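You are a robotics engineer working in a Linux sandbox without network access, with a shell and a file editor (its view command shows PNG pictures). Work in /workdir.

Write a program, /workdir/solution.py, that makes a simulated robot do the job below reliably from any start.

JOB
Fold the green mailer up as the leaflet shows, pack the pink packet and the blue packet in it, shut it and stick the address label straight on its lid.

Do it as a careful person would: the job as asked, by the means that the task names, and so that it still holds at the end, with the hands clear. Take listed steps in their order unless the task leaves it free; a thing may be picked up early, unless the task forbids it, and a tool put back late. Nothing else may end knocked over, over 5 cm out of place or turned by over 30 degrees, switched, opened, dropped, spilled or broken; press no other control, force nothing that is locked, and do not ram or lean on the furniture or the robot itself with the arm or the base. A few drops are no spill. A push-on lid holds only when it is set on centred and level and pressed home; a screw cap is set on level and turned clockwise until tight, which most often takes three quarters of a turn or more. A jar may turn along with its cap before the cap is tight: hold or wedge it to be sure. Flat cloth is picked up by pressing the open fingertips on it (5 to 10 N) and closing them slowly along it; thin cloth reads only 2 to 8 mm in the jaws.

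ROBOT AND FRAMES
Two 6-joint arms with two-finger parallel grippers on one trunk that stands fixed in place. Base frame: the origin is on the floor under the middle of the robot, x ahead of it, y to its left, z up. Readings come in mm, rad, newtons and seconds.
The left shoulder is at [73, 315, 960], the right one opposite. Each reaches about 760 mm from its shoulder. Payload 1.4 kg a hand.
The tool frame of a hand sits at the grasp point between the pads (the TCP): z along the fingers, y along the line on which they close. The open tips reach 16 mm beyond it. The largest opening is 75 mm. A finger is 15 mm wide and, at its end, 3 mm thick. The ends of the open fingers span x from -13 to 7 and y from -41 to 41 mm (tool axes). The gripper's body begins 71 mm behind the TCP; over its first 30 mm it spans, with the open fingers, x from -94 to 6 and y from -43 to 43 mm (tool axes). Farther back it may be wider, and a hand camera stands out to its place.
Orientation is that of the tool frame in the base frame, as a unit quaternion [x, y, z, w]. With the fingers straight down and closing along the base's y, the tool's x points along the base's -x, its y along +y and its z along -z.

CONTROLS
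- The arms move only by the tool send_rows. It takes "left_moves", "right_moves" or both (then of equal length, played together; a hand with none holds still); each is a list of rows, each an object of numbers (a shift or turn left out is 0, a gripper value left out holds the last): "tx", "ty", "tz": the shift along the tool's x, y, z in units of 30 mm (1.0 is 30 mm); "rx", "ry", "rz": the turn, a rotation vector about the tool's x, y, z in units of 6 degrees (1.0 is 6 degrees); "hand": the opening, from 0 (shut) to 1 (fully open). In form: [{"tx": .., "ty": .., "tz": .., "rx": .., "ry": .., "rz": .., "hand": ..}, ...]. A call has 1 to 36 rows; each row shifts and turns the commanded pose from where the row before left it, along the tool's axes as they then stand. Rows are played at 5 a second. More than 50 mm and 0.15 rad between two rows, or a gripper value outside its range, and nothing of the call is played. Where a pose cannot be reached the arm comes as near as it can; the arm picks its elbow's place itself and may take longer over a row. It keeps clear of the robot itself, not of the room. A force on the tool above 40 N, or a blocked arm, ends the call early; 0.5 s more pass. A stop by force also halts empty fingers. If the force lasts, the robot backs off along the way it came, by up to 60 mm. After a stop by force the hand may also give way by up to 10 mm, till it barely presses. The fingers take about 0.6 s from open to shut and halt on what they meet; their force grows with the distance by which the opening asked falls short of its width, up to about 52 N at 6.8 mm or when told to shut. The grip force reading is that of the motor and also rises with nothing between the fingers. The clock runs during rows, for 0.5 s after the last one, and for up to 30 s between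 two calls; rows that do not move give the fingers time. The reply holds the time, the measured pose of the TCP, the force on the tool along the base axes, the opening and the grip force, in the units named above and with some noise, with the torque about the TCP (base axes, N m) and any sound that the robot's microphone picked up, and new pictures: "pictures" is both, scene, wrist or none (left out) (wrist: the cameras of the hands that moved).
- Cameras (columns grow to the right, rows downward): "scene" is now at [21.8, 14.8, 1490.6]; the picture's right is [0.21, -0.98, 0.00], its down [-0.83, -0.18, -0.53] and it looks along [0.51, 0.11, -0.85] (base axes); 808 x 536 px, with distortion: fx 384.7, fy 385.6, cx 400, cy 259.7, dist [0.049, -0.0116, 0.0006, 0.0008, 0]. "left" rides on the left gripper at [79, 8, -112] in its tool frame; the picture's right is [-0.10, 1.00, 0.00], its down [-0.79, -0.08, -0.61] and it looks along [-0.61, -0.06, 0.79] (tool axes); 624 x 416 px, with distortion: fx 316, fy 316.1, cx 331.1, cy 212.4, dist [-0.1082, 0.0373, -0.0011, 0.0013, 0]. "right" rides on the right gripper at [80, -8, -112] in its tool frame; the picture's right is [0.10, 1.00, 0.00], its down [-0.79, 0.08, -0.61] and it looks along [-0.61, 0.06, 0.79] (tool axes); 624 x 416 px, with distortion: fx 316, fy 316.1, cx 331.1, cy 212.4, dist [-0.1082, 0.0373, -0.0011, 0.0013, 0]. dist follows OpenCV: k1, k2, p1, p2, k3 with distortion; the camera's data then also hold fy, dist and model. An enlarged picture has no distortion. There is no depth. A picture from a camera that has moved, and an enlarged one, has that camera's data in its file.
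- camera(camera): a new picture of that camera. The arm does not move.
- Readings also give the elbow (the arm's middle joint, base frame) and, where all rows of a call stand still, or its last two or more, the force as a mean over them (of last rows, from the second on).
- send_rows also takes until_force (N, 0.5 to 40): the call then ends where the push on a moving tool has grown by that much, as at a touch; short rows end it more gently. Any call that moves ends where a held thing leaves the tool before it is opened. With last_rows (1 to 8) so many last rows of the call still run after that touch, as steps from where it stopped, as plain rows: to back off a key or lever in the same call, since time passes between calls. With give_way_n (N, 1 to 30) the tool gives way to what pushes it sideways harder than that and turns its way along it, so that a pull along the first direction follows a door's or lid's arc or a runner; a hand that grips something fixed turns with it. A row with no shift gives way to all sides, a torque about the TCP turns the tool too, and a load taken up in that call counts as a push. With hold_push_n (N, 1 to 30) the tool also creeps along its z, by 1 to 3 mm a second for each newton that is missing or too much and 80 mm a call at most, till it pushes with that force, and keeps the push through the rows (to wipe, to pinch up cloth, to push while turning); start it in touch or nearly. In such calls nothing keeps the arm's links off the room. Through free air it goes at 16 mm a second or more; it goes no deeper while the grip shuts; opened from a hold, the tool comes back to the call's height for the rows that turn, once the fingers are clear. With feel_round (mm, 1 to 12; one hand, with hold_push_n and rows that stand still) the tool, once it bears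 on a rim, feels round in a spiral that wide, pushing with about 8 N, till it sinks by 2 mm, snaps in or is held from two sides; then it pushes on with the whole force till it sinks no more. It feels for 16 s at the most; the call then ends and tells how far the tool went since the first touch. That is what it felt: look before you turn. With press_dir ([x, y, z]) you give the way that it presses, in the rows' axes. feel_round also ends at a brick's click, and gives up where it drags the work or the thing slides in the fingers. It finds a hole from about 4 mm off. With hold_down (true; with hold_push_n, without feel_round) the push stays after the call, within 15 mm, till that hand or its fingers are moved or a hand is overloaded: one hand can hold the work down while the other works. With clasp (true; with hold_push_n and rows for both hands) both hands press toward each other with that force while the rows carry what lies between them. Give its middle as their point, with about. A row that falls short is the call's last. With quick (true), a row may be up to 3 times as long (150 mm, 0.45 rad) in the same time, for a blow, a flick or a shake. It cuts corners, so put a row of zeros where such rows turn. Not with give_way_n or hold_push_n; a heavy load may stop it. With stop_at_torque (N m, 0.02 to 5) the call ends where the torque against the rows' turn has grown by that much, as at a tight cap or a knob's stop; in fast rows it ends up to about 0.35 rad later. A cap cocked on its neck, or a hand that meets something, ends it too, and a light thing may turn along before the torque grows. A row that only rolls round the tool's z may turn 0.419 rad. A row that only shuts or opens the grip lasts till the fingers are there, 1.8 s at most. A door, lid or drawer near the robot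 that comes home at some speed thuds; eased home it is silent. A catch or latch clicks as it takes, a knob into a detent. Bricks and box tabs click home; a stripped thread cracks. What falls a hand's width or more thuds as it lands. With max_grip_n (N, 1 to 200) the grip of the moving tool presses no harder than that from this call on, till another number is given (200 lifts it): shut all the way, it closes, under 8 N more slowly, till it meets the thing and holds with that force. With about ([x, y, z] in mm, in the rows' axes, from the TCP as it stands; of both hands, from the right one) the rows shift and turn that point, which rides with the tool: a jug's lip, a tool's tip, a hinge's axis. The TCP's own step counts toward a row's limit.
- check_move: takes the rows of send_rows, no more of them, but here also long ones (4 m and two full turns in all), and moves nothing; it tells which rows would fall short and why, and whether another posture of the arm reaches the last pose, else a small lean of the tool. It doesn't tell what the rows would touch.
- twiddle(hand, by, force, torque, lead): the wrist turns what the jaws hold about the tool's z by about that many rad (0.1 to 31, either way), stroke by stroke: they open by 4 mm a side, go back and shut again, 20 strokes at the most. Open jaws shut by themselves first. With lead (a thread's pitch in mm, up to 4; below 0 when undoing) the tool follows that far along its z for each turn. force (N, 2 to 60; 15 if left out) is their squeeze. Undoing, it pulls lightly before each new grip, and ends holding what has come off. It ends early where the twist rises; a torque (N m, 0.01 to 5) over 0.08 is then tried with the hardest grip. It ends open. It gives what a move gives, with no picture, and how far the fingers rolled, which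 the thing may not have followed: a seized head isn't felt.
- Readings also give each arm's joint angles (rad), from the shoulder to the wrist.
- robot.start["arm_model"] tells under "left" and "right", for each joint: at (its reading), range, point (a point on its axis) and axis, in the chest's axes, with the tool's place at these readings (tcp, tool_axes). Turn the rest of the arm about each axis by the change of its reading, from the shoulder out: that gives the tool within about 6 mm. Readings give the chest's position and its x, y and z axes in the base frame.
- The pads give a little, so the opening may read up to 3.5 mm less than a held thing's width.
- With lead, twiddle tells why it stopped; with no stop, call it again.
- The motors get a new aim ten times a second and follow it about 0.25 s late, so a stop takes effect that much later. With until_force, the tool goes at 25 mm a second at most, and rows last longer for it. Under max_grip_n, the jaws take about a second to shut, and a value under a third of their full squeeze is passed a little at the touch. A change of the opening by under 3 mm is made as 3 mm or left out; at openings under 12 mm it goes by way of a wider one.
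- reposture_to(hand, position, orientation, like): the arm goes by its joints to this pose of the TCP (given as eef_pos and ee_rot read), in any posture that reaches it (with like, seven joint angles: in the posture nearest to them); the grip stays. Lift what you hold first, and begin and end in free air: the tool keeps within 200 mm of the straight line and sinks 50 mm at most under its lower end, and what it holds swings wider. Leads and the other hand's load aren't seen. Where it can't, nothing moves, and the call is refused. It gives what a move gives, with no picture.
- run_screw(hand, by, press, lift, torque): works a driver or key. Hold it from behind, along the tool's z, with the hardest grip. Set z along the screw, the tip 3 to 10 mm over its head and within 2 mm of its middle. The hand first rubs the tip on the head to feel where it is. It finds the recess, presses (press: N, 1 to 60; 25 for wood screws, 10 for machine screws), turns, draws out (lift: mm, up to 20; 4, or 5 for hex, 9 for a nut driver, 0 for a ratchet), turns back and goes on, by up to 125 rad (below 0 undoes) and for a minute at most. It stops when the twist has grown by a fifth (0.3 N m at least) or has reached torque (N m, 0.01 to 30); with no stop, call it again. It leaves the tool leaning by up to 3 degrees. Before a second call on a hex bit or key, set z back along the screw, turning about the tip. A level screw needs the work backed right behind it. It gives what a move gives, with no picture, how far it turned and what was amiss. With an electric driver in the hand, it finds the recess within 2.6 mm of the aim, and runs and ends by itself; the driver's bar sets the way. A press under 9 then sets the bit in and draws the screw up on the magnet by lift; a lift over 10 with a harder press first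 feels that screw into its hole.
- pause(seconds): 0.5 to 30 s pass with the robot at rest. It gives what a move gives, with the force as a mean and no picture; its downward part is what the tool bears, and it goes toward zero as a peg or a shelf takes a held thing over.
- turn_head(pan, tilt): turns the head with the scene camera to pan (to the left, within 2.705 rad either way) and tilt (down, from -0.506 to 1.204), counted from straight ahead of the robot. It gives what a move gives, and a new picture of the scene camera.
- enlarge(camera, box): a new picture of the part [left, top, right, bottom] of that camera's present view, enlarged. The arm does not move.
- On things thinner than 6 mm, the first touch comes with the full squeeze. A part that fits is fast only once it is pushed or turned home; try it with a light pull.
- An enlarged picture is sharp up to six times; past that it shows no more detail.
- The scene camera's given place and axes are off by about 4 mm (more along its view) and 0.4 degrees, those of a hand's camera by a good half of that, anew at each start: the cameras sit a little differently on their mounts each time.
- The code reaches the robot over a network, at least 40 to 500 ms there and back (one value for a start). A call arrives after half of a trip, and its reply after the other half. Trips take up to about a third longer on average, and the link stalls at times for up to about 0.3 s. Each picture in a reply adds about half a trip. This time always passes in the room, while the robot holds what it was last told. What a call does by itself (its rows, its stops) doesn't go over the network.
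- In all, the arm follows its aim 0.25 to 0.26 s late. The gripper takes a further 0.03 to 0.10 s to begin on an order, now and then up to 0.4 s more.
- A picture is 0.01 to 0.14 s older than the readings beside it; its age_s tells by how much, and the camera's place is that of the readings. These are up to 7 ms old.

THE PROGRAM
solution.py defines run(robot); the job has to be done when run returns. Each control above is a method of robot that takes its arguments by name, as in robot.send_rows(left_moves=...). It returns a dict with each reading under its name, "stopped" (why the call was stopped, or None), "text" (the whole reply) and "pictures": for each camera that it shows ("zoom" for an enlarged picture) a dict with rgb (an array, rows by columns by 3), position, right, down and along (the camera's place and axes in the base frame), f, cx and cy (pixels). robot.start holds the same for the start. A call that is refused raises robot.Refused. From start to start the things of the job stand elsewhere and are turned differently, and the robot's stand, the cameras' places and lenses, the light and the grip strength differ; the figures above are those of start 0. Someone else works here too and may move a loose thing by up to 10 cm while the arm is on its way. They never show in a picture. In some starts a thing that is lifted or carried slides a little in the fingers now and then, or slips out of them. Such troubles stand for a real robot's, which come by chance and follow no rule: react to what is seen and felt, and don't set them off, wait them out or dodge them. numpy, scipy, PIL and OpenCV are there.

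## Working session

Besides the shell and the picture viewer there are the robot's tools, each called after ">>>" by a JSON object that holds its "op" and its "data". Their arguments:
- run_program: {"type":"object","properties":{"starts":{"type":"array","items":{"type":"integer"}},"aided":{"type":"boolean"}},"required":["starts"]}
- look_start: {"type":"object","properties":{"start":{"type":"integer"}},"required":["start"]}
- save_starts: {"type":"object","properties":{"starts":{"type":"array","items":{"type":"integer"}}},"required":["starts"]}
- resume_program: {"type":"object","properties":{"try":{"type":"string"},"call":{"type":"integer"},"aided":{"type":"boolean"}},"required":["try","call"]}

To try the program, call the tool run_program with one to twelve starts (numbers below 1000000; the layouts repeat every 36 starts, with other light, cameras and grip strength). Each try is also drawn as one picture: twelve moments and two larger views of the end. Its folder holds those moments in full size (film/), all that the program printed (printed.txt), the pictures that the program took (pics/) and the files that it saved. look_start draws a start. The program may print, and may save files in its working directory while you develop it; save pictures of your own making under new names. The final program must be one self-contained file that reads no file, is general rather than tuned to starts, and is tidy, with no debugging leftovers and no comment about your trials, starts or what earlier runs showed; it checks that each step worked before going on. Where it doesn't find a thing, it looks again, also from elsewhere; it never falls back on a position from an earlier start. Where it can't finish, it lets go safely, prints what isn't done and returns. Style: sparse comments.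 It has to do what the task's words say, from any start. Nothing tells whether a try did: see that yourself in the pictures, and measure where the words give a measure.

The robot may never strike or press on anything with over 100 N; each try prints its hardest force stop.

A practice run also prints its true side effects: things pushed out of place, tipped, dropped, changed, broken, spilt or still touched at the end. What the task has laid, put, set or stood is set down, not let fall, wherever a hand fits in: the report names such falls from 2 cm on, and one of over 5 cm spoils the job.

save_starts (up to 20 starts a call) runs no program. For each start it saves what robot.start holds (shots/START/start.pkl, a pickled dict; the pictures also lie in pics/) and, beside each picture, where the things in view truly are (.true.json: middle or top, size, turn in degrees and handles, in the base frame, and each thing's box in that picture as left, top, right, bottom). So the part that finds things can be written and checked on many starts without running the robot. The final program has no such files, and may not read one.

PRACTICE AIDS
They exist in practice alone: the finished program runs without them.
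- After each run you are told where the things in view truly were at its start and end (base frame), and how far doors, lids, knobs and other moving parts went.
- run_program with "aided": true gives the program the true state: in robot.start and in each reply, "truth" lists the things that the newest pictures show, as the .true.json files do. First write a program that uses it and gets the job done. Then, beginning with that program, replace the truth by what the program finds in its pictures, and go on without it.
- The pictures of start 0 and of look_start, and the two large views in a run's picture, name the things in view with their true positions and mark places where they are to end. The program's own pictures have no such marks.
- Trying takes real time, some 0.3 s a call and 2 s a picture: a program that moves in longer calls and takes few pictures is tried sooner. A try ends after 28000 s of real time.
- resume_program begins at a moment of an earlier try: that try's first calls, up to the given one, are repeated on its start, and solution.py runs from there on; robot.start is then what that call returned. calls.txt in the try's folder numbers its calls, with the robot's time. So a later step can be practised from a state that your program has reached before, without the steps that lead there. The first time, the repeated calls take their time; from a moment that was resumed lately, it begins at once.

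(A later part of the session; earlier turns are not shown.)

```bash
cd /workdir && for s in 362 363 364 367; do echo "#### $s"; grep -E "lock the|shut [0-9]|lean|level|seat|FF|click|failed" runs/103_start$s/log.txt | cut -c1-160; done
```

```text
#### 362
== 11 lock the right side | call 376 t 806.6 real 1727 cpu 60
  shut 192.0 [-1. -0. 23.]
  lean 8 143.0 [ 1.  1. 23.] [-1.  0. -0.]
  level 140.0 [ 1.  1. 22.]
  lean 12 122.0 [ 0. -0. 21.] [ 3.  8. -1.]
  level 88.0 [ 0. -0. 22.]
!! 888.2 heard: click, click
  seat 24 [-1.  3. -1.] [-3. -1. 25.]
== 13 lock the left side | call 447 t 937.8 real 2025 cpu 65
  shut 192.0 [-0. -1. 24.]
  lean 8 143.0 [-1. -1. 24.] [-2.  2.  1.]
  level 140.0 [-1. -1. 23.]
  lean 12 129.0 [-2. -1. 23.] [ 5. -7.  1.]
  level 88.0 [-2. -1. 23.]
!! 1028.9 heard: click, click
  seat 24 [ 1.  2. -0.] [-2. -2. 21.]
#### 363
== 11 lock the right side | call 374 t 766.3 real 1616 cpu 44
  shut 198.0 [-1.  3. 25.]
  lean 8 145.0 [-2.  3. 25.] [ 0.  0. -0.]
  level 86.0 [-2.  2. 25.]
!! 841.0 heard: click, click
  seat 24 [-2.  2. -1.] [-3. -0. 25.]
== 13 lock the left side | call 444 t 888.1 real 1893 cpu 49
  shut 188.0 [-2. -2. 25.]
  lean 8 149.0 [-3. -3. 26.] [ 1. -4. -0.]
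  level 142.0 [-2. -3. 26.]
  lean 12 119.0 [-3. -2. 25.] [ 1. -7. -1.]
!! 964.5 heard: click, click
  level 89.0 [-2. -3. 24.]
  seat 24 [-1. -0. -4.] [-2.  2. 23.]
FF 973.9 4 [ 2. -3. -1.] 27 [-4. -2. 27.] ['lock_side', 'lock_side']
#### 364
== 12 lock the right side | call 502 t 1062.3 real 2109 cpu 68
  shut 190.0 [-3.  2. 24.]
  lean 8 145.0 [-2.  3. 25.] [-1. -0. -2.]
  level 86.0 [-3.  2. 25.]
!! 1136.9 heard: click, click
  seat 24 [ 2. -0.  1.] [-3. -1. 25.]
== 14 lock the left side | call 574 t 1185.5 real 2408 cpu 72
  shut 191.0 [ 1.  0. 20.]
  lean 8 151.0 [ 1. -0. 20.] [-0. -1.  0.]
  level 148.0 [-1.  0. 20.]
  lean 12 120.0 [ 1.  0. 19.] [ 0. -6.  1.]
  level 86.0 [ 1.  2. 20.]
!! 1267.5 heard: click, click
  seat 24 [1. 0. 0.] [-4.  2. 25.]
#### 367
* s057 failed [387, -23, 742] -102 tilt 1 Lbe=80 Lfe=18 Lo=-2 Lt=2 Rbe=-23 Rfe=-38 back=78 front=103 open [0.0, 0.0]
== 13 lock the right side | call 455 t 969.8 real 1961 cpu 54
  shut 173.0 [-1.  2. 24.]
  lean 8 119.0 [-3.  2. 24.] [-0.  2.  1.]
  level 85.0 [-1.  2. 24.]
!! 1026.5 heard: click, click
  seat 24 [1. 1. 0.] [ 0. -0. 24.]
== 15 lock the left side | call 510 t 1077.6 real 2214 cpu 58
  shut 187.0 [ 1.  0. 22.]
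  lean 8 136.0 [ 2. -1. 22.] [ 2. -2. -0.]
  level 85.0 [ 0. -0. 22.]
!! 1161.0 heard: click, click
  seat 24 [-7. -3. -2.] [ 0.  1. 24.]
```

```bash
cd /workdir && for s in 382 388 396; do echo "#### $s"; sed -n '/lock the left/,$p' runs/103_start$s/log.txt | cut -c1-230 | head -60; done
```

```text
#### 382
== 14 lock the left side | call 507 t 1152.1 real 2440 cpu 77
  elsewhere roll a side wall -46.0 8.0 [ 35. -47. -10.]
  plan move the box [1, 0, 0, 0, 0, 0] {}
  glance s079 164 11 [400, 86, 740] -81 true [397, 86, 741] -80 Lbe=82 Lfe=84 Lo=32 back=88(84) front=89(96) lid=-36(-31)
  look s080 358 22 [400, -45, 740] -100 true [397, -44, 741] -100 Lfe=84 Lo=31
  plan roll a side wall [19, -25, 20, 35, 0, 90] {}
  glance s081 278 26 [400, -43, 740] -100 true [397, -44, 741] -100 Lbe=81 Lfe=84(90) Lo=31 lid=-36
  route left 19 [0, 14, 1]
     l miss [-1.   1.3 -0.3] F [ 0.8 -0.  -0. ] extra [-0.2] read [ 1.1  0.4 -0.4]
     l miss [-0.2  1.8 -0.5] F [ 1.3 -0.  -0. ] extra [-0.2] read [1.  0.9 0.7]
     l miss [-1.1  3.3 -1.1] F [ 1.5 -0.  -0. ] extra [-0.4] read [0.1 1.8 2.3]
     l miss [-2.9  3.7 -3.4] F [ 2.2  0.  -0. ] extra [-1.] read [0.5 0.6 1.6]
     l miss [-2.2  2.2 -4.8] F [ 2.3  0.  -0. ] extra [-1.] read [ 0.9 -1.3  0.2]
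     l miss [-2.3  2.7 -6.2] F [ 2.3  0.  -0. ] extra [-1.] read [0.6 1.3 2.4]
     l miss [-2.2  4.2 -7. ] F [ 2.3  0.  -0. ] extra [-1.] read [ 1.5 -0.1  2.3]
     l miss [-2.   3.5 -7.8] F [ 2.3  0.  -0. ] extra [-1.] read [ 1.5  0.1 -0.6]
     l miss [-3.3  7.1 -4.5] F [ 3.2  0.  -0. ] extra [-0.9] read [1.9 1.4 0.7]
     l miss [ 0.1  5.3 -4.4] F [ 3.1 -0.4 -0. ] extra [-0.9  0.1] read [ 1.3  1.2 -0.4]
     l miss [ 2.3  2.1 -3.9] F [ 3.5 -0.3 -0. ] extra [-0.6 -0.4] read [ 0.9 -0.7 -0.2]
     l miss [ 1.9  5.5 -3.4] F [ 3.8 -0.   0. ] extra [-0.2 -0.1] read [ 3.5 -0.1 -1. ]
     l miss [ 2.2  4.1 -1.3] F [3.6 0.9 0. ] extra [0.5 1.2] read [ 3.3  2.9 -3.2]
     l miss [ 1.9  1.1 -1.5] F [3.6 0.9 0. ] extra [0.9 1.5] read [ 4.7  3.2 -2.2]
     l miss [ 5.7 -1.7 -1.4] F [2.4 1.9 0. ] extra [1.6 1.2] read [ 2.8  3.6 -2.3]
     l miss [-1.  -3.2 -1. ] F [2.4 1.9 0. ] extra [1.4 0.3] read [ 2.2  0.3 -0.1]
     l miss [-2.7 -2.7 -2.5] F [ 1.2  2.1 -0. ] extra [ 1.  -0.4] read [ 1.4  1.3 -2.1]
     l miss [-2.8 -2.3 -2.7] F [ 1.2  2.1 -0. ] extra [ 0.6 -1. ] read [2.2 1.1 0.2]
     l miss [-2.8 -2.5 -2.3] F [ 1.2  2.1 -0. ] extra [ 0.3 -1.6] read [ 1.7 -1.   2.4]
     l miss [-2.8 -2.7 -2.5] F [ 1.2  2.1 -0. ] extra [-0.1 -2.4] read [2.1 0.2 1.6]
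     l miss [-2.8 -2.6 -2.4] F [ 1.2  2.1 -0. ] extra [-0.5 -3. ] read [ 1.   0.2 -1. ]
     l miss [-3.  -2.8 -2.8] F [ 1.2  2.1 -0. ] extra [-0.9 -3. ] read [ 1.3 -1.1 -1.2]
FAILED BREAK before squeeze 
* s082 failed [397, -44, 741] -100 Li=59 open [38.3, 0.0]
  look s083 399 27 [400, -45, 740] -100 true [397, -44, 741] -100 Lfe=86 Li=32(29) Lo=51 Lt=52(57)
== 15 lock the left side | call 561 t 1250.0 real 2649 cpu 83
  plan roll a side wall [19, -25, 20, 35, 0, 90] {}
  glance s084 325 25 [400, -44, 740] -100 true [397, -44, 741] -100 Lbe=85 Lfe=86(90) Lo=51 lid=-36
     l miss [-1.7  0.9 -1.1] F [ 0.8  0.1 -0. ] extra [-0.3] read [0.9 0.6 1.9]
     l miss [ 0.4  1.4 -1.3] F [ 1.6  0.2 -0. ] extra [-0.2] read [1.5 2.  1.7]
     l miss [-1.5  2.4 -1.9] F [ 2.4  0.3 -0. ] extra [-0.5] read [1.1 1.5 2.2]
     l miss [-2.2  2.4 -3.3] F [ 3.2  0.3 -0. ] extra [-0.9] read [ 2.  -0.6 -2.1]
     l miss [-2.   1.7 -2.5] F [ 3.2  0.3 -0. ] extra [-1.] read [1.2 1.2 3. ]
     l miss [-14.2   6.5  -7.2] F [ 3. -0. -0.] extra [-2.4  0.4] read [-1.4  0.5 -0.2]
     l miss [-8.6  4.4 -7.5] F [ 3. -0. -0.] extra [-3.   0.8] read [-1.2  0.6  1.6]
     l miss [-7.5  4.3 -7.2] F [ 3. -0. -0.] extra [-3.   1.2] read [-1.8  0.4  1.8]
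     l miss [-2.3 -4.4 -8.6] F [ 3.8 -0.   0. ] extra [-3. -0.] read [-1.1 -1.4  0.8]
     l miss [-4.5 -0.1 -8.6] F [ 3.8 -0.   0. ] extra [-3.  -0.4] read [-0.4 -0.4  0.1]
     l miss [-5.   0.2 -8.8] F [ 3.8 -0.   0. ] extra [-3.  -0.7] read [ 0.4 -0.6 -1.1]
     l miss [-5.   1.  -8.4] F [ 3.8 -0.   0. ] extra [-3.  -0.8] read [ 0.6 -0.1 -0.3]
     l miss [-5.   1.  -8.4] F [ 3.8 -0.   0. ] extra [-3.  -0.9] read [-0.8 -0.2 -0.5]
     l miss [-5.   1.1 -8.1] F [ 3.8 -0.   0. ] extra [-3. -1.] read [ 0.1 -0.6  2.1]
     l miss [ 6.2  2.7 -6.7] F [3.6 0.9 0. ] extra [1.1 1. ] read [ 7.7  6.8 -4.7]
     l miss [ 7.2  2.4 -6.5] F [3.6 0.9 0. ] extra [2.3 2. ] read [5.8 3.6 1.7]
     l miss [ 5.7  1.9 -6.6] F [3.6 0.9 0. ] extra [3.  2.8] read [ 8.2  5.3 -0. ]
     l miss [14.8  5.8 -6.4] F [2.4 1.9 0. ] extra [3. 3.] read [ 9.3 11.7 -4.4]
     l miss [14.3  5.3 -6.9] F [2.4 1.9 0. ] extra [3. 3.] read [10.5 13.4 -3.4]
     l miss [14.   5.4 -6.8] F [2.4 1.9 0. ] extra [3. 3.] read [ 9.1 11.5 -4.6]
     l miss [16.  12.1 -6.7] F [1.2 2.1 0. ] extra [3. 3.] read [ 3.8 18.4 -3. ]
     l miss [16.1 10.9 -7.2] F [1.2 2.1 0. ] extra [3. 3.] read [ 4.7 16.1 -4.4]
     l miss [16.2 10.5 -6.9] F [1.2 2.1 0. ] extra [3. 3.] read [ 5.6 15.4 -4.7]
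     l miss [16.  10.4 -6.8] F [1.2 2.1 0. ] extra [3. 3.] read [ 6.5 15.1 -4.8]
#### 388
== 14 lock the left side | call 501 t 973.9 real 2038 cpu 64
  elsewhere roll a side wall -28.0 8.0 [ 23. -63. -16.]
  plan move the box [1, 0, 0, 0, 0, 0] {}
  glance s073 154 12 [388, 111, 740] -68 true [385, 112, 741] -68 Lbe=82 Lfe=84(88) Lo=28 front=90(94) lid=-30
  look s074 367 7 [387, -61, 740] -106 true [385, -59, 741] -105 lid=-30
  plan roll a side wall [19, -25, 20, 35, 0, 90] {}
  glance s075 305 1 [387, -60, 740] -106 true [385, -59, 741] -105 Lbe=82 Lfe=84(89) lid=-30
     l miss [-0.9  2.5 -1.1] F [ 0.8  0.  -0. ] extra [-0.1] read [ 2.8 -0.6  2.1]
     l miss [ 1.1  3.2 -3.4] F [ 1.3  0.  -0. ] extra [0.1] read [2.7 0.1 1.3]
     l miss [ 0.9  5.6 -5.7] F [ 1.5  0.  -0. ] extra [0.2] read [0.7 0.4 1.4]
     l miss [-2.   6.7 -9.6] F [ 2.2 -0.  -0. ] extra [-0.2] read [2.  2.1 2.2]
     l miss [-3.   3.5 -7.8] F [ 2.3  0.  -0. ] extra [-1.] read [ 1.9 -1.  -0.1]
     l miss [-2.2  4.9 -8.8] F [ 2.3  0.  -0. ] extra [-1.] read [0.7 0.4 0.2]
     l miss [-1.4  4.7 -7.9] F [ 2.3  0.  -0. ] extra [-1.] read [ 1.6 -0.7  0.7]
     l miss [-3.5 10.5 -5.9] F [ 3.2 -0.  -0. ] extra [-0.9] read [ 2.   1.9 -1.2]
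     l miss [-1.6  7.3 -5. ] F [ 3.1 -0.4 -0. ] extra [-1.2  0.3] read [ 2.7  0.3 -2.2]
     l miss [-0.8  4.6 -4.6] F [ 3.5 -0.3 -0. ] extra [-1.4  0.2] read [ 1.9  1.  -0.4]
     l miss [ 0.7  3.  -4.1] F [3.8 0.  0. ] extra [-1.4 -0.2] read [ 1.4  0.3 -0.3]
     l miss [ 1.4  3.7 -3.2] F [3.8 0.  0. ] extra [-1.2 -0.4] read [ 1.8 -0.  -0.7]
     l miss [-0.1  1.5 -0.9] F [3.6 0.9 0. ] extra [0.  0.3] read [ 3.5  2.  -4.6]
     l miss [ 2.1 -0.9 -0.6] F [2.4 1.9 0. ] extra [0.3 0.2] read [ 2.3  2.2 -2.5]
     l miss [6.9 1.  1.3] F [ 1.2  2.1 -0. ] extra [1.2 0.4] read [ 1.   1.6 -2.4]
     l miss [ 1.8 -1.8  0.4] F [ 1.2  2.1 -0. ] extra [ 1.5 -0. ] read [ 1.8  2.8 -2.1]
     l miss [ 2.1 -1.1  1. ] F [ 1.2  2.1 -0. ] extra [ 1.8 -0.3] read [ 2.5  1.  -0.5]
     l miss [ 2.4 -1.5  0.8] F [ 1.2  2.1 -0. ] extra [ 2.1 -0.6] read [ 3.4  1.1 -0.2]
     l miss [-0.2 -1.7  1.1] F [ 1.2  2.1 -0. ] extra [ 2.  -1.1] read [ 2.4  2.4 -1.9]
FAILED BREAK before squeeze 
* s076 failed [385, -59, 741] -105 Li=48 Lt=98 open [38.5, 0.0]
  look s077 415 9 [387, -61, 740] -105 true [385, -59, 741] -105 Li=23 lid=-30
== 15 lock the left side | call 553 t 1055.3 real 2210 cpu 70
  plan roll a side wall [19, -25, 20, 35, 0, 90] {}
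  glance s078 351 5 [388, -60, 740] -106 true [385, -59, 741] -105 Lbe=86 Lfe=86 Lo=51 lid=-30
     l miss [-1.5  1.2 -0.3] F [ 0.8  0.1 -0. ] extra [-0.3] read [0.1 2.1 0.5]
     l miss [ 0.7  1.8 -1.5] F [ 1.6  0.2 -0. ] extra [-0.1] read [2.1 0.5 0.1]
     l miss [-0.8  2.3 -1.5] F [ 2.4  0.3 -0. ] extra [-0.3] read [1.9 0.7 1. ]
     l miss [-1.3  2.4 -2.6] F [ 3.2  0.3 -0. ] extra [-0.5] read [3.1 1.2 1.7]
     l miss [-12.    7.3  -5.6] F [ 3. -0. -0.] extra [-1.9  0.8] read [ 0.3  0.2 -1.5]
     l miss [-6.1  4.2 -6.9] F [ 3. -0. -0.] extra [-2.8  1.3] read [-0.7  0.7  0.5]
     l miss [-6.2  4.1 -7.3] F [ 3. -0. -0.] extra [-3.   1.8] read [-0.9  0.6  1. ]
     l miss [ 0.6 -6.6 -8.8] F [3.8 0.  0. ] extra [-3.   0.3] read [ 1.6  0.1 -1.4]
     l miss [-1.3 -2.6 -8.3] F [3.8 0.  0. ] extra [-3.  -0.3] read [ 0.7 -0.2 -1. ]
     l miss [-2.1  0.2 -7.7] F [3.8 0.  0. ] extra [-3.  -0.4] read [ 0.6 -0.7 -1.4]
     l miss [-2.1  0.1 -7.8] F [3.8 0.  0. ] extra [-3.  -0.5] read [ 2.1  0.5 -1.8]
     l miss [-2.6  0.5 -8. ] F [3.8 0.  0. ] extra [-3.  -0.6] read [ 1.1 -0.1  0.3]
     l miss [-2.3  0.4 -7.6] F [3.8 0.  0. ] extra [-3.  -0.6] read [ 0.9 -0.4 -0.8]
     l miss [ 7.4  2.9 -8.1] F [3.6 0.9 0. ] extra [1.3 1. ] read [ 8.9  6.9 -5. ]
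     l miss [ 7.8  3.7 -7.2] F [3.6 0.9 0. ] extra [2.7 2.3] read [ 7.6  5.6 -0.5]
     l miss [ 7.9  2.8 -7.1] F [3.6 0.9 0. ] extra [3. 3.] read [ 8.2  6.  -0.5]
     l miss [14.3  7.3 -6.6] F [2.4 1.9 0. ] extra [3. 3.] read [10.4 12.4 -4.8]
!! 1089.7 stopped in row 1 (left hand): the held thing left the tool; the commanded pose is now the measured one
     l miss [16.5  6.1 -5.6] F [2.4 1.9 0. ] extra [3. 3.] read [ 9.  12.3 -3.9]
     l miss [15.9  6.4 -5.3] F [2.4 1.9 0. ] extra [3. 3.] read [ 9.5 11.2 -3.3]
FAILED the card does not follow the hand 
* s079 failed [385, -61, 741] -105 Lbe=95 Lfe=96 Lo=76 Lt=32 open [49.7, 0.0]
  look s080 366 7 [388, -64, 740] -106 true [385, -61, 741] -106 Lt=51(62) lid=-30
== 16 lock the left side | call 592 t 1107.0 real 2336 cpu 71
  plan roll a side wall [19, -25, 20, 35, 0, 90] {}
  glance s081 297 7 [388, -62, 740] -106 true [385, -61, 741] -106 Lbe=86 Lfe=87(90) Lo=51 lid=-30
     l miss [ 0.7  4.4 -1.7] F [ 0.8  0.1 -0. ] extra [0.1] read [2.4 1.  1.2]
     l miss [-0.9  5.5 -1.8] F [ 1.7  0.2 -0. ] extra [-0.] read [ 2.  -1.7  0.4]
#### 396
== 17 lock the left side | call 493 t 1065.1 real 2219 cpu 61
  elsewhere roll a side wall -17.0 8.0 [ 12. -33.  -8.]
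  plan move the box [1, 3, 5, 0, 0, 0] {}
  glance s072 175 1 [407, 115, 740] -82 true [412, 112, 741] -81 Lbe=82 Lfe=83 Lo=30 front=89(97) lid=-24
  look s073 346 2 [411, -30, 740] -98 true [416, -32, 741] -98 
  plan roll a side wall [19, -25, 20, 35, 0, 90] {}
  glance s074 285 3 [411, -29, 740] -98 true [416, -32, 741] -98 Lbe=82 Lfe=83(88) lid=-24
     l miss [ 0.3  0.9 -1.8] F [ 0.8 -0.  -0. ] extra [0.] read [3.1 0.7 1.7]
     l miss [-2.   1.9 -3.1] F [ 1.3 -0.   0. ] extra [-0.3] read [2.2 1.8 1.1]
     l miss [ 0.3  2.6 -3.7] F [ 1.5 -0.  -0. ] extra [-0.3] read [2.2 1.3 2.6]
     l miss [-1.5  4.7 -6.9] F [2.2 0.  0. ] extra [-0.6] read [1.4 1.1 1. ]
     l miss [-2.1  3.7 -7. ] F [2.3 0.  0. ] extra [-1.] read [ 1.6 -2.3 -1.5]
     l miss [-1.4  3.7 -7.3] F [2.3 0.  0. ] extra [-1.] read [0.2 0.5 0.9]
     l miss [-2.1  8.4 -5.1] F [3.2 0.  0. ] extra [-0.6] read [3.9 2.1 0.4]
     l miss [ 0.5  7.7 -5.1] F [ 3.1 -0.4  0. ] extra [-0.3  0.5] read [1.5 1.6 1.3]
     l miss [ 1.4  4.2 -4.7] F [ 3.5 -0.3 -0. ] extra [-0.1  0.4] read [ 3.  -0.3 -0.6]
     l miss [ 0.6  6.3 -4.5] F [ 3.8 -0.   0. ] extra [0.1 0.8] read [ 3.2 -0.3 -0.1]
     l miss [ 2.6  4.  -2.1] F [3.6 0.9 0. ] extra [0.5 1.1] read [ 5.   4.3 -3.3]
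     l miss [ 2.3  2.6 -1.3] F [3.6 0.9 0. ] extra [1.  1.9] read [3.3 1.8 0.9]
     l miss [ 0.8 -3.1 -1.9] F [2.4 1.9 0. ] extra [1.  1.1] read [ 1.8  0.6 -1.1]
     l miss [-2.2 -3.7 -5.5] F [1.2 2.1 0. ] extra [0.8 0.2] read [1.3 1.4 0. ]
     l miss [-1.5 -3.4 -5.5] F [1.2 2.1 0. ] extra [ 0.6 -0.7] read [ 1.8 -1.5  3.7]
     l miss [-3.5 -3.3 -5.9] F [1.2 2.1 0. ] extra [ 0.1 -1.5] read [ 0.9 -1.8  3.5]
     l miss [-2.9 -2.8 -5.8] F [1.2 2.1 0. ] extra [-0.2 -2.2] read [ 0.9 -0.9  0.4]
     l miss [-2.  -2.  -5.3] F [1.2 2.1 0. ] extra [-0.5 -2.7] read [ 1.1 -2.   2.1]
     l miss [-0.5 -2.2 -5.8] F [1.2 2.1 0. ] extra [-0.5 -3. ] read [ 0.8 -1.   0.6]
FAILED BREAK before squeeze 
* s075 failed [416, -32, 741] -98 Li=49 Lt=98 open [38.1, 0.0]
  look s076 389 4 [411, -30, 740] -97 true [416, -32, 741] -98 Li=27 Lt=57
== 18 lock the left side | call 542 t 1149.9 real 2419 cpu 65
  plan roll a side wall [19, -25, 20, 35, 0, 90] {}
  glance s077 329 3 [411, -29, 740] -98 true [416, -32, 741] -98 Lbe=85 Lfe=86 Lo=51 lid=-24
     l miss [-0.8 -0.2 -1.4] F [ 0.8  0.1 -0. ] extra [-0.1] read [1.6 1.3 0.4]
     l miss [-0.3  0.4 -1.6] F [ 1.7  0.2 -0. ] extra [-0.2] read [2.8 2.5 3. ]
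     l miss [-1.7  1.  -2. ] F [ 2.5  0.3 -0. ] extra [-0.5] read [1.7 1.6 0.4]
     l miss [-1.9  1.  -3.5] F [ 3.3  0.4 -0. ] extra [-0.9] read [1.5 0.7 2.1]
     l miss [-12.9   6.6  -7.8] F [ 3. -0. -0.] extra [-2.   0.6] read [-1.8  0.7  0.3]
     l miss [-8.5  4.  -8.6] F [ 3. -0. -0.] extra [-3.   0.9] read [-0.7  0.4  3.1]
     l miss [-6.5  4.  -7.6] F [ 3. -0. -0.] extra [-3.   1.3] read [-2.1  1.1  0.4]
     l miss [-0.8 -5.  -9. ] F [3.8 0.  0. ] extra [-3.   0.1] read [ 1.1 -0.7  0.1]
     l miss [-2.5 -1.2 -9. ] F [3.8 0.  0. ] extra [-3.  -0.4] read [-0.2 -0.4  0.1]
     l miss [-3.3 -0.8 -9.1] F [3.8 0.  0. ] extra [-3.  -0.8] read [ 1.5 -0.6  0.8]
     l miss [-3.7 -0.6 -9.3] F [3.8 0.  0. ] extra [-3.  -1.2] read [ 1.1 -1.  -1.5]
     l miss [-3.3 -0.1 -8.8] F [3.8 0.  0. ] extra [-3.  -1.4] read [ 0.  -0.3  0.1]
     l miss [-3.4  0.  -8.5] F [3.8 0.  0. ] extra [-3.  -1.6] read [ 1.  -1.7  1.6]
     l miss [ 7.   1.4 -8.7] F [3.6 0.9 0. ] extra [1.1 0.7] read [ 7.3  6.  -4. ]
     l miss [ 7.7  1.4 -8.2] F [3.6 0.9 0. ] extra [2.3 1.4] read [7.2 3.7 0.5]
     l miss [ 7.   1.5 -8.3] F [3.6 0.9 0. ] extra [3.  2.1] read [ 7.7  4.1 -0.4]
     l miss [13.4  6.2 -8.1] F [2.4 1.9 0. ] extra [3. 3.] read [ 8.7 12.  -4.4]
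     l miss [14.4  5.5 -8.2] F [2.4 1.9 0. ] extra [3. 3.] read [ 8.7 11.3 -3.5]
     l miss [13.8  5.8 -7.8] F [2.4 1.9 0. ] extra [3. 3.] read [ 9.2 10.8 -3.1]
FAILED the card does not follow the hand 
* s078 failed [416, -32, 741] -98 Lo=74 Lt=30 open [51.4, 0.0]
  look s079 347 5 [411, -30, 740] -97 true [416, -32, 741] -98 Li=49(37) Lt=48(59)
== 19 lock the left side | call 579 t 1205.1 real 2540 cpu 66
  plan roll a side wall [19, -25, 20, 35, 0, 90] {}
  glance s080 283 5 [411, -29, 740] -98 true [416, -32, 741] -98 Lbe=86 Lfe=86(92) Lo=51 lid=-24
     l miss [ 0.4  1.9 -3.4] F [ 0.9  0.1 -0. ] extra [0.1] read [1.6 2.  1.6]
     l miss [-2.4  2.1 -4.1] F [ 1.7  0.2 -0. ] extra [-0.3] read [1.6 1.5 2.9]
     l miss [-1.2  2.1 -4. ] F [ 2.6  0.3 -0. ] extra [-0.6] read [1.9 1.3 2.1]
```

```bash
cd /workdir && sed -n '/fold the right back ear/,$p' runs/103_start394/log.txt | cut -c1-250 | head -70; cat src/survey.py
```

```text
== 7 fold the right back ear | call 266 t 635.3 real 1324 cpu 25
  elsewhere fold an ear -4.0 5.0 [ 15.  24. -14.]
  plan move the box [1, 0, 0, 0, 0, 0] {}
  glance s049 142 11 [386, 3, 740] -87 true [385, 4, 741] -87 Lbe=85 Lfe=84 Rbe=-43 Rfe=-35 back=82 front=82 lid=-28
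  look s050 450 2 [381, 25, 740] -104 true [379, 27, 741] -104 Lfe=84
  plan fold an ear [54, -27, -22, 15, 31, 19, -10, 61] {'right fingers': (5, 0)}
  glance s051 337 5 [381, 25, 740] -104 true [379, 27, 741] -104 Lbe=85 Lfe=84 Rfe=-35 back=82 front=81 lid=-28
  route right 15 [0, 8, 2, 1]
     r miss [ 14.9   7.9 -35.4] F [ 0.5  0.  -0. ] extra [3.] read [ 2.6  2.1 -6.8]
     r miss [ 12.7   8.7 -34.7] F [ 0.5  0.  -0. ] extra [3.] read [ 4.5  1.9 -3.8]
     r miss [ 12.5   8.6 -33.7] F [ 0.5  0.  -0. ] extra [3.] read [ 5.   0.2 -4.2]
     r miss [  7.6  17.1 -36.1] F [ 1.  0. -0.] extra [3.] read [ 4.   1.9 -4.3]
FAILED a finger strays on the card 
* s052 failed [377, 28, 741] -106 Lbe=85 Lfe=84 Rbe=-38 back=82 front=81 lid=-99 open [0.0, 0.0]
  look s053 390 59 [379, 26, 740] -106 true [377, 28, 741] -106 Lfe=84
== 8 fold the right back ear | call 302 t 732.9 real 1497 cpu 45
  plan fold an ear [56, -26, -6, 18, 18, 34, -7, 88] {'right fingers': (3, 4), 'right card': (1, 4)}
  glance s054 310 51 [379, 26, 740] -106 true [377, 28, 741] -106 Lbe=85 Lfe=84(88) Rbe=-38 Rfe=-35 back=81 front=81 lid=-62(-15)
     r miss [ 1.1 -3.4 -1.9] F [ 0.5  0.  -0. ] extra [0.2] read [ 0.1 -1.2 -0.1]
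     r miss [-3.6 -2.2  2.2] F [1.1 0.  0. ] extra [-0.4] read [ 1.  -0.4  2.8]
     r miss [-3.7 -1.7  5.4] F [1.2 0.  0. ] extra [-1.] read [0.7 0.1 1.3]
     r miss [-0.4 -5.8  6.1] F [1.2 0.  0. ] extra [-1.1] read [1.  0.5 0.3]
     r miss [ 4.  -4.3  4.1] F [1.2 0.  0. ] extra [-0.4] read [ 1.3 -0.   0.9]
     r miss [ 1.4 -1.1  3.1] F [ 1.2  0.  -0.3] extra [-0.1] read [ 2.2 -0.2  0.4]
     r miss [-1.  -3.6  3. ] F [ 1.8  0.3 -0.7] extra [-0.3] read [1.2 0.3 0.4]
     r miss [ 2.2 -2.8  6. ] F [ 1.8  0.2 -1.2] extra [0.1] read [1.5 0.1 2.1]
     r miss [ 1.4 -1.4  4.7] F [ 1.8  0.2 -1.2] extra [0.4] read [ 1.7 -0.8 -0.3]
     r miss [-3.7 -0.3  1.4] F [ 1.8  0.3 -1.2] extra [-0.2] read [ 2.4 -1.6  0.1]
     r miss [-2.   0.8  2.8] F [ 1.8  0.3 -1.2] extra [-0.5] read [ 1.4 -0.4  0.5]
     r miss [-0.9  1.4  3.4] F [ 1.8  0.3 -1.2] extra [-0.7] read [ 1.9 -0.2 -1. ]
  look s055 370 62 [379, 26, 740] -106 true [377, 27, 741] -106 Lfe=84
== 9 fold the right front ear | call 333 t 808.8 real 1655 cpu 52
  elsewhere fold an ear -9.0 4.0 [  2. -11.   8.]
  plan move the box [1, 0, 0, 0, 0, 0] {}
  glance s056 43 67 [379, 26, 740] -106 true [377, 27, 741] -106 Lbe=85 Lfe=84 Rbe=82 Rfe=-35 back=74(69) front=81 lid=-61(2)
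FAILED the mailer was moved 
* s057 failed [377, 27, 741] -106 Lbe=85 Lfe=84 Rbe=82 Rfe=-35 back=74 front=81 lid=-61 open [0.0, 30.0]
  look s058 392 61 [379, 26, 740] -106 true [377, 27, 741] -106 Lfe=84(88)
== 10 fold the right front ear | call 341 t 838.6 real 1701 cpu 64
  elsewhere fold an ear -11.0 6.0 [ 16. 128.  22.]
  plan move the box [1, 0, 0, 0, 0, 0] {}
  glance s059 39 69 [379, 26, 740] -106 true [377, 27, 741] -106 Lbe=85 Lfe=84(88) Rbe=82 Rfe=-35 back=74(69) front=81 lid=-61(3)
FAILED the mailer was moved 
* s060 failed [377, 27, 741] -106 Lbe=85 Lfe=84 Rbe=82 Rfe=-35 back=74 front=81 lid=-61 open [0.0, 30.0]
  look s061 370 61 [379, 26, 740] -106 true [377, 27, 741] -106 Lfe=84
== 11 fold the right front ear | call 349 t 870.0 real 1752 cpu 78
  elsewhere fold an ear -3.0 6.0 [44. 75. 16.]
  plan move the box [1, 0, 0, 0, 0, 0] {}
  glance s062 41 66 [379, 26, 740] -106 true [377, 27, 741] -106 Lbe=85 Lfe=84 Rbe=82 Rfe=-35 back=74(68) front=81 lid=-61(4)
FAILED the mailer was moved 
* s063 failed [377, 27, 741] -106 Lbe=85 Lfe=84 Rbe=82 Rfe=-35 back=74 front=81 lid=-61 open [0.0, 30.0]
  look s064 370 61 [379, 26, 740] -106 true [377, 27, 741] -106 Lfe=84
== 12 fold the right front ear | call 357 t 899.8 real 1797 cpu 90
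  elsewhere fold an ear -12.0 5.0 [11.  4.  9.]
  plan move the box [1, 0, 0, 0, 0, 0] {}
  glance s065 45 64 [379, 26, 740] -106 true [377, 27, 741] -106 Lbe=85 Lfe=84 Rbe=82 Rfe=-35 back=74(69) front=81 lid=-61(4)
FAILED the mailer was moved 
* s066 failed [377, 27, 741] -106 Lbe=85 Lfe=84 Rbe=82 Rfe=-35 back=74 front=81 lid=-61 open [0.0, 30.0]
  look s067 370 61 [379, 26, 740] -106 true [377, 27, 741] -106 Lfe=84
== 13 fold the right front ear | call 365 t 929.1 real 1840 cpu 101
  elsewhere fold an ear -11.0 5.0 [ 0. -2.  8.]
  plan move the box [1, 0, 0, 0, 0, 0] {}
  glance s068 45 66 [379, 26, 740] -106 true [377, 27, 741] -106 Lbe=85 Lfe=84 Rbe=82 Rfe=-35 back=74(70) front=81 lid=-61(3)
FAILED the mailer was moved 
* s069 failed [377, 27, 741] -106 Lbe=85 Lfe=84 Rbe=82 Rfe=-35 back=74 front=81 lid=-61 open [0.0, 30.0]
  look s070 370 61 [379, 26, 740] -106 true [377, 27, 741] -106 Lfe=84
GAVE UP five tries to fold the right front ear have failed
AREA = (140, -720), (860, 720)
PACKETS = ("pink", "blue")
# How far off an arm's joints, its base and its camera may be, then the head camera (mm and rad).
ARM_ERRORS = np.repeat([0.02, 0.07, 8, 0.02, 2, 0.005], 3)
HEAD_ERRORS = np.repeat([5, 0.007], 3)
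Sighting = namedtuple("Sighting", "arm q way assumed place pivot weight")


def merit(fit):
    return fit.agreed - 2 * fit.missed - 3 * fit.stray - 5 * max(0, fit.angles["front"] - 102)


def sound(fit):
    return fit.agreed - 2 * fit.missed > 40


def doubts(crease, angle):
    """The other ways in which a crease that was worked on may stand."""
    if crease == "base":
        return [{"base": base, "back": back} for base, back in ((15, 15), (35, 35), (0, 80))]
    if angle == 90:
        return [{"lid": 55, "tuck": 55}] if crease == "lid" else []
    if crease[0] == "top":
        parts = [(part, crease[1]) for part in ("outer", "top", "inner")]
        return [dict(zip(parts, state)) for state in ((12, 1, 1), (30, 1, 1), (52, 4, 4), (51, 57, 22), (89, 78, 102))]
    return [{crease: other} for other in (1, 12, 30, 55, 80, 105)]


class Surveyor(Mover):
    """Finds the things on the table, and the errors of the arms and cameras."""

    def __init__(self, robot):
        super().__init__(robot)
        self.sight, self.sightings, self.contacts, self.errors = np.eye(4), [], [], np.zeros(45)
        self.wide = View(robot.turn_head(pan=0, tilt=1.0)["pictures"]["scene"], self.sight)
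        self.wood = wood_colour(self.wide)
        self.table = find_table(self.wide, self.wood)
        self.furnish()

    def view(self, low, high, top=80):
        """An enlarged picture of that part of the table, without the robot."""
        corners = self.wide.project(block(*zip(low[:2], high[:2]), (TABLE, TABLE + top)))
        size = np.array(self.wide.rgb.shape[1::-1])
        box = np.r_[np.clip(corners.min(0), 0, size - 60), np.clip(corners.max(0), 60, size)]
        view = View(self.robot.enlarge(camera="scene", box=box.astype(int).tolist())["pictures"]["zoom"], self.sight)
        view.hide(self.robot_solids())
        return view

    def view_round(self, points, margin=50):
        return self.view(points.min(0) - margin, points.max(0) + margin, points[:, 2].max() - TABLE)

    def hand_view(self, arm):
        self.hold(arm, pictures="wrist")
        view = View(self.reply["pictures"][arm.name], arm.pose @ arm.mount @ inverse(arm.read))
        view.hide(self.robot_solids())
        return view

    def robot_solids(self):
        solids, cube = [block((-100, 153), (-450, 450), (855, 890))], block(*[(-34, 34)] * 3)
        for arm in self.arms:
            joints = limbs(arm, arm.q)[1]
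            solids += [apply(arm.pose, solid) for solid in hand_shape(4 * round(arm.opening / 4)).solids]
            solids += [np.r_[cube + p, cube + q] for p, q in zip(joints, joints[1:])]
        return solids

    def search(self, guess, seek):
        """Where a thing may be, with the picture that shows it: as guessed, then as seen from the head and from the hands."""
        if guess is not None:
            yield guess, []
        self.rest()
        view = self.view(*AREA)
        yield seek(view), []
        for arm in self.arms:
            for y in (250, 90):
                self.travel(arm, Touch(posed(attitude(-25 * arm.side, 4), [290, y * arm.side, 945]), WIDEST))
                view = self.hand_view(arm)
                self.rest(arm)
                yield seek(view), [view]

    def find(self, name):
        """The pose of a packet, or of the label on its feeder."""
        clues, height = (packet_clues(name), 9) if name in PACKETS else (label_clues(self.wood), 75)
        halves = [self.table @ frame(None, [-350, y, height]) for y in (-300, -880)]

        def seek(view):
            return max((match(view, clues, half, range(0, 360, 12), 292, 4) for half in halves), key=lambda found: found[1])[0]

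        for guess, views in self.search(self.loose.get(name), seek):
            for view in [self.view_round(guess[None, :3, 3], 100), *views]:
                pose, score = match(view, clues, guess, range(0, 360, 6), 60, 2)
                self.noted("find", name, view, pose, score)
                if score > 0.65 and gap(pose, guess)[0] < 45:
                    self.loose[name] = match(view, clues[:1], pose, np.arange(-8, 8, 0.5), 6, 0.75)[0]
                    if name == "label":
                        self.loose["feeder"] = self.loose[name]
                    self.furnish()
                    return self.loose[name]
        raise Failed(f"the {name}{' packet' * (name in PACKETS)} is not to be seen")

    def card(self, place=None):
        return apply(self.place if place is None else place, card_points(tuple(self.angles.items())))

    def card_view(self, place):
        view = self.view_round(self.card(place))
        view.hide([apply(T, SOLIDS[name]) for name, T in self.loose.items()])
        self.seen = view
        return view

    def look(self, *creases):
        """Find the mailer's place and angles; the named creases may stand anyhow."""
        middle = frame(None, [430, -40, TABLE])
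        known = self.place if self.place[2, 3] else None
        for guess, _ in self.search(known, lambda view: locate(view, middle, self.angles, self.headings(), 320)):
            view = self.card_view(guess)
            starts = guess, locate(view, guess, self.angles, range(-24, 25, 4), 60)
            fit = max((fit_card(view, place, self.angles) for place in starts), key=merit)
            for crease in creases:
                guesses = [{**fit.angles, **doubt} for doubt in doubts(crease, fit.angles[crease])]
                other = max([fit, *(fit_card(view, fit.place, angles) for angles in guesses)], key=merit)
                # From above, a lid that has sprung up differs from a shut one only by the green outside the box.
                if merit(other) > merit(fit) + 15 and (fit.angles["lid"] != 90 or other.stray < fit.stray - 1):
                    fit = other
            self.noted("look", view, fit)
            if sound(fit):
                self.place, self.angles = fit.place, fit.angles
                if self.angles["lid"] > 90:
                    self.angles["lid"] = 89
                if self.angles["base"] < 5:
                    self.angles["base"] = 0
                return
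        raise Failed("the mailer is not to be seen")

    def glance(self):
        """Check the mailer's place while the hands are at it."""
        fit = fit_card(self.card_view(self.place), self.place, self.angles)
        self.noted("glance", self.seen, fit)
        if fit.missed > fit.agreed or gap(fit.place, self.place)[0] > 25:
            raise Failed("the mailer was moved")
        if sound(fit):
            self.place = fit.place

    def headings(self):
        """A shut box looks the same from both ends."""
        return heading(self.place) + np.arange(-60, 61, 6) if self.angles["lid"] > 45 else range(0, 360, 6)

    def take_stock(self):
        self.rest()
        view = self.view(*AREA)
        self.table = find_table(view, self.wood)
        self.furnish()
        self.rest()
        self.look()
        for name in (*PACKETS, "label"):
            self.find(name)
        known = card_solids(self.place, self.angles) + [apply(T, SOLIDS[name]) for name, T in self.loose.items()]
        self.others = list(find_others(view, self.wood, self.table, known))
        self.furnish()

    def viewpoints(self, arm, count):
        """Widely differing poses from which the hand's camera sees much of the blank."""
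        found = []
        eye, along = np.array([79, 8 * arm.side, -112]), unit([-0.5, -0.06 * arm.side, 0.87])
        for _ in range(4000):
            R = attitude(*RANDOM.uniform([-150, -35, -75], [150, 60, 75]))
            ray = R @ along
            target = apply(self.place, [0, 55, 0]) + [*RANDOM.uniform(-60, 60, 2), 0]
            touch = Touch(posed(R, target - ray * RANDOM.uniform(230, 330), eye))
            if ray[2] < -0.5 and touch.pose[2, 3] > TABLE + 85 and arm.at_ease(arm.solve(touch.pose), 0.15):
                spare = margins(self.stage({arm: touch, self.hand(arm.side): self.resting(self.hand(arm.side))}), self.room)
                if all(m > (15 if "joints" in name else 35) for name, m in spare.items() if name.startswith((arm.name, "hands"))):
                    found.append((arm.solve(touch.pose), touch))
            if len(found) > 12 * count:
                break
        chosen = found[:1]
        while len(chosen) < min(count, len(found)):
            chosen.append(max(found, key=lambda f: min(np.linalg.norm(f[0] - q) for q, _ in chosen)))
        while chosen:
            yield chosen.pop(np.argmin([np.abs(q - arm.aim).max() for q, _ in chosen]))[1]

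    def sighting(self, view, arm=None):
        pivot = (arm.pose if arm else self.place)[:3, 3]
        view.hide([apply(T, SOLIDS[name]) for name, T in self.loose.items()])
        fit = fit_card(view, locate(view, self.place, self.angles, (-8, -4, 0, 4, 8), 80), self.angles, pivot)
        self.noted("sighting", view, fit)
        if fit.agreed < 70 + 3 * fit.missed:
            return []
        spread = np.linalg.inv(fit.information) + np.diag(np.repeat([0.6, 0.002] if arm else [0.3, 0.0005], 3) ** 2)
        return [Sighting(arm, arm and arm.q, arm and arm.way[0], arm.pose @ arm.mount if arm else self.sight,
                         fit.place, pivot, np.linalg.inv(np.linalg.cholesky(spread)))]

    def calibrate(self):
        """Look at the flat blank with every camera, and find the errors that make all the sightings agree."""
        self.take_stock()
        sightings, before = self.sighting(self.view_round(self.card())), self.place
        for arm in self.arms:
            seen = []
            for count in (9, 4, 4):
                for touch in self.viewpoints(arm, count) if len(seen) < 8 else ():
                    self.travel(arm, touch, 35)
                    seen += self.sighting(self.hand_view(arm), arm)
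            self.rest(arm)
            if len(seen) < 6 or not sightings:
                raise Failed("the cameras do not see enough of the blank")
            sightings += seen
        self.look()
        if gap(before, self.place)[0] > 4:
            raise Failed("the blank was moved")
        self.sightings = sightings
        self.adjust()
        self.take_stock()

    def adjust(self):
        def misfit(x):
            errors, (dx, dy, yaw) = x[:42] * np.r_[ARM_ERRORS, ARM_ERRORS, HEAD_ERRORS], x[42:]
            for arm, e in zip(self.arms, (errors[:18], errors[18:36])):
                arm.offset, arm.base, arm.mount = e[:6], nudge(e[6:12], arm.shoulder), nudge(e[12:], [79, 0, -112])
            self.sight, out = nudge(errors[36:], self.wide.eye), [x]
            first = self.sightings[0].place
            place = frame(turn(UP, heading(first) + 5 * yaw), [*first[:2, 3] + [50 * dx, 50 * dy], TABLE])
            for s in self.sightings:
                camera = s.arm.true_pose(s.q, s.way) @ s.arm.mount if s.arm else self.sight
                off = s.assumed @ inverse(camera) @ place @ inverse(s.place)
                out.append(s.weight @ np.r_[apply(off, s.pivot) - s.pivot, rot_log(off[:3, :3])])
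            out += [np.full(6, 0.6 * (apply(arm.true_pose(q), TIP)[2] - TABLE - CARD)) for arm, q in self.contacts]
            return np.concatenate(out)

        for _ in range(3):
            start, slopes, weights = misfit(self.errors), approx_fprime(self.errors, misfit, 1e-4), 1
            for _ in range(10):
                step = np.linalg.solve(slopes.T * weights @ slopes, -slopes.T * weights @ start)
                left = ((start + slopes @ step)[len(step):].reshape(-1, 6) ** 2).mean(1)
                weights = np.r_[np.ones(len(step)), np.repeat(1 / (1 + left / 6), 6)]
            self.errors = self.errors + step
        self.noted("adjusted", misfit(self.errors))
        if np.median(np.abs(misfit(self.errors))) > 2:
            self.sightings = []
            raise Failed("the cameras do not agree")
```

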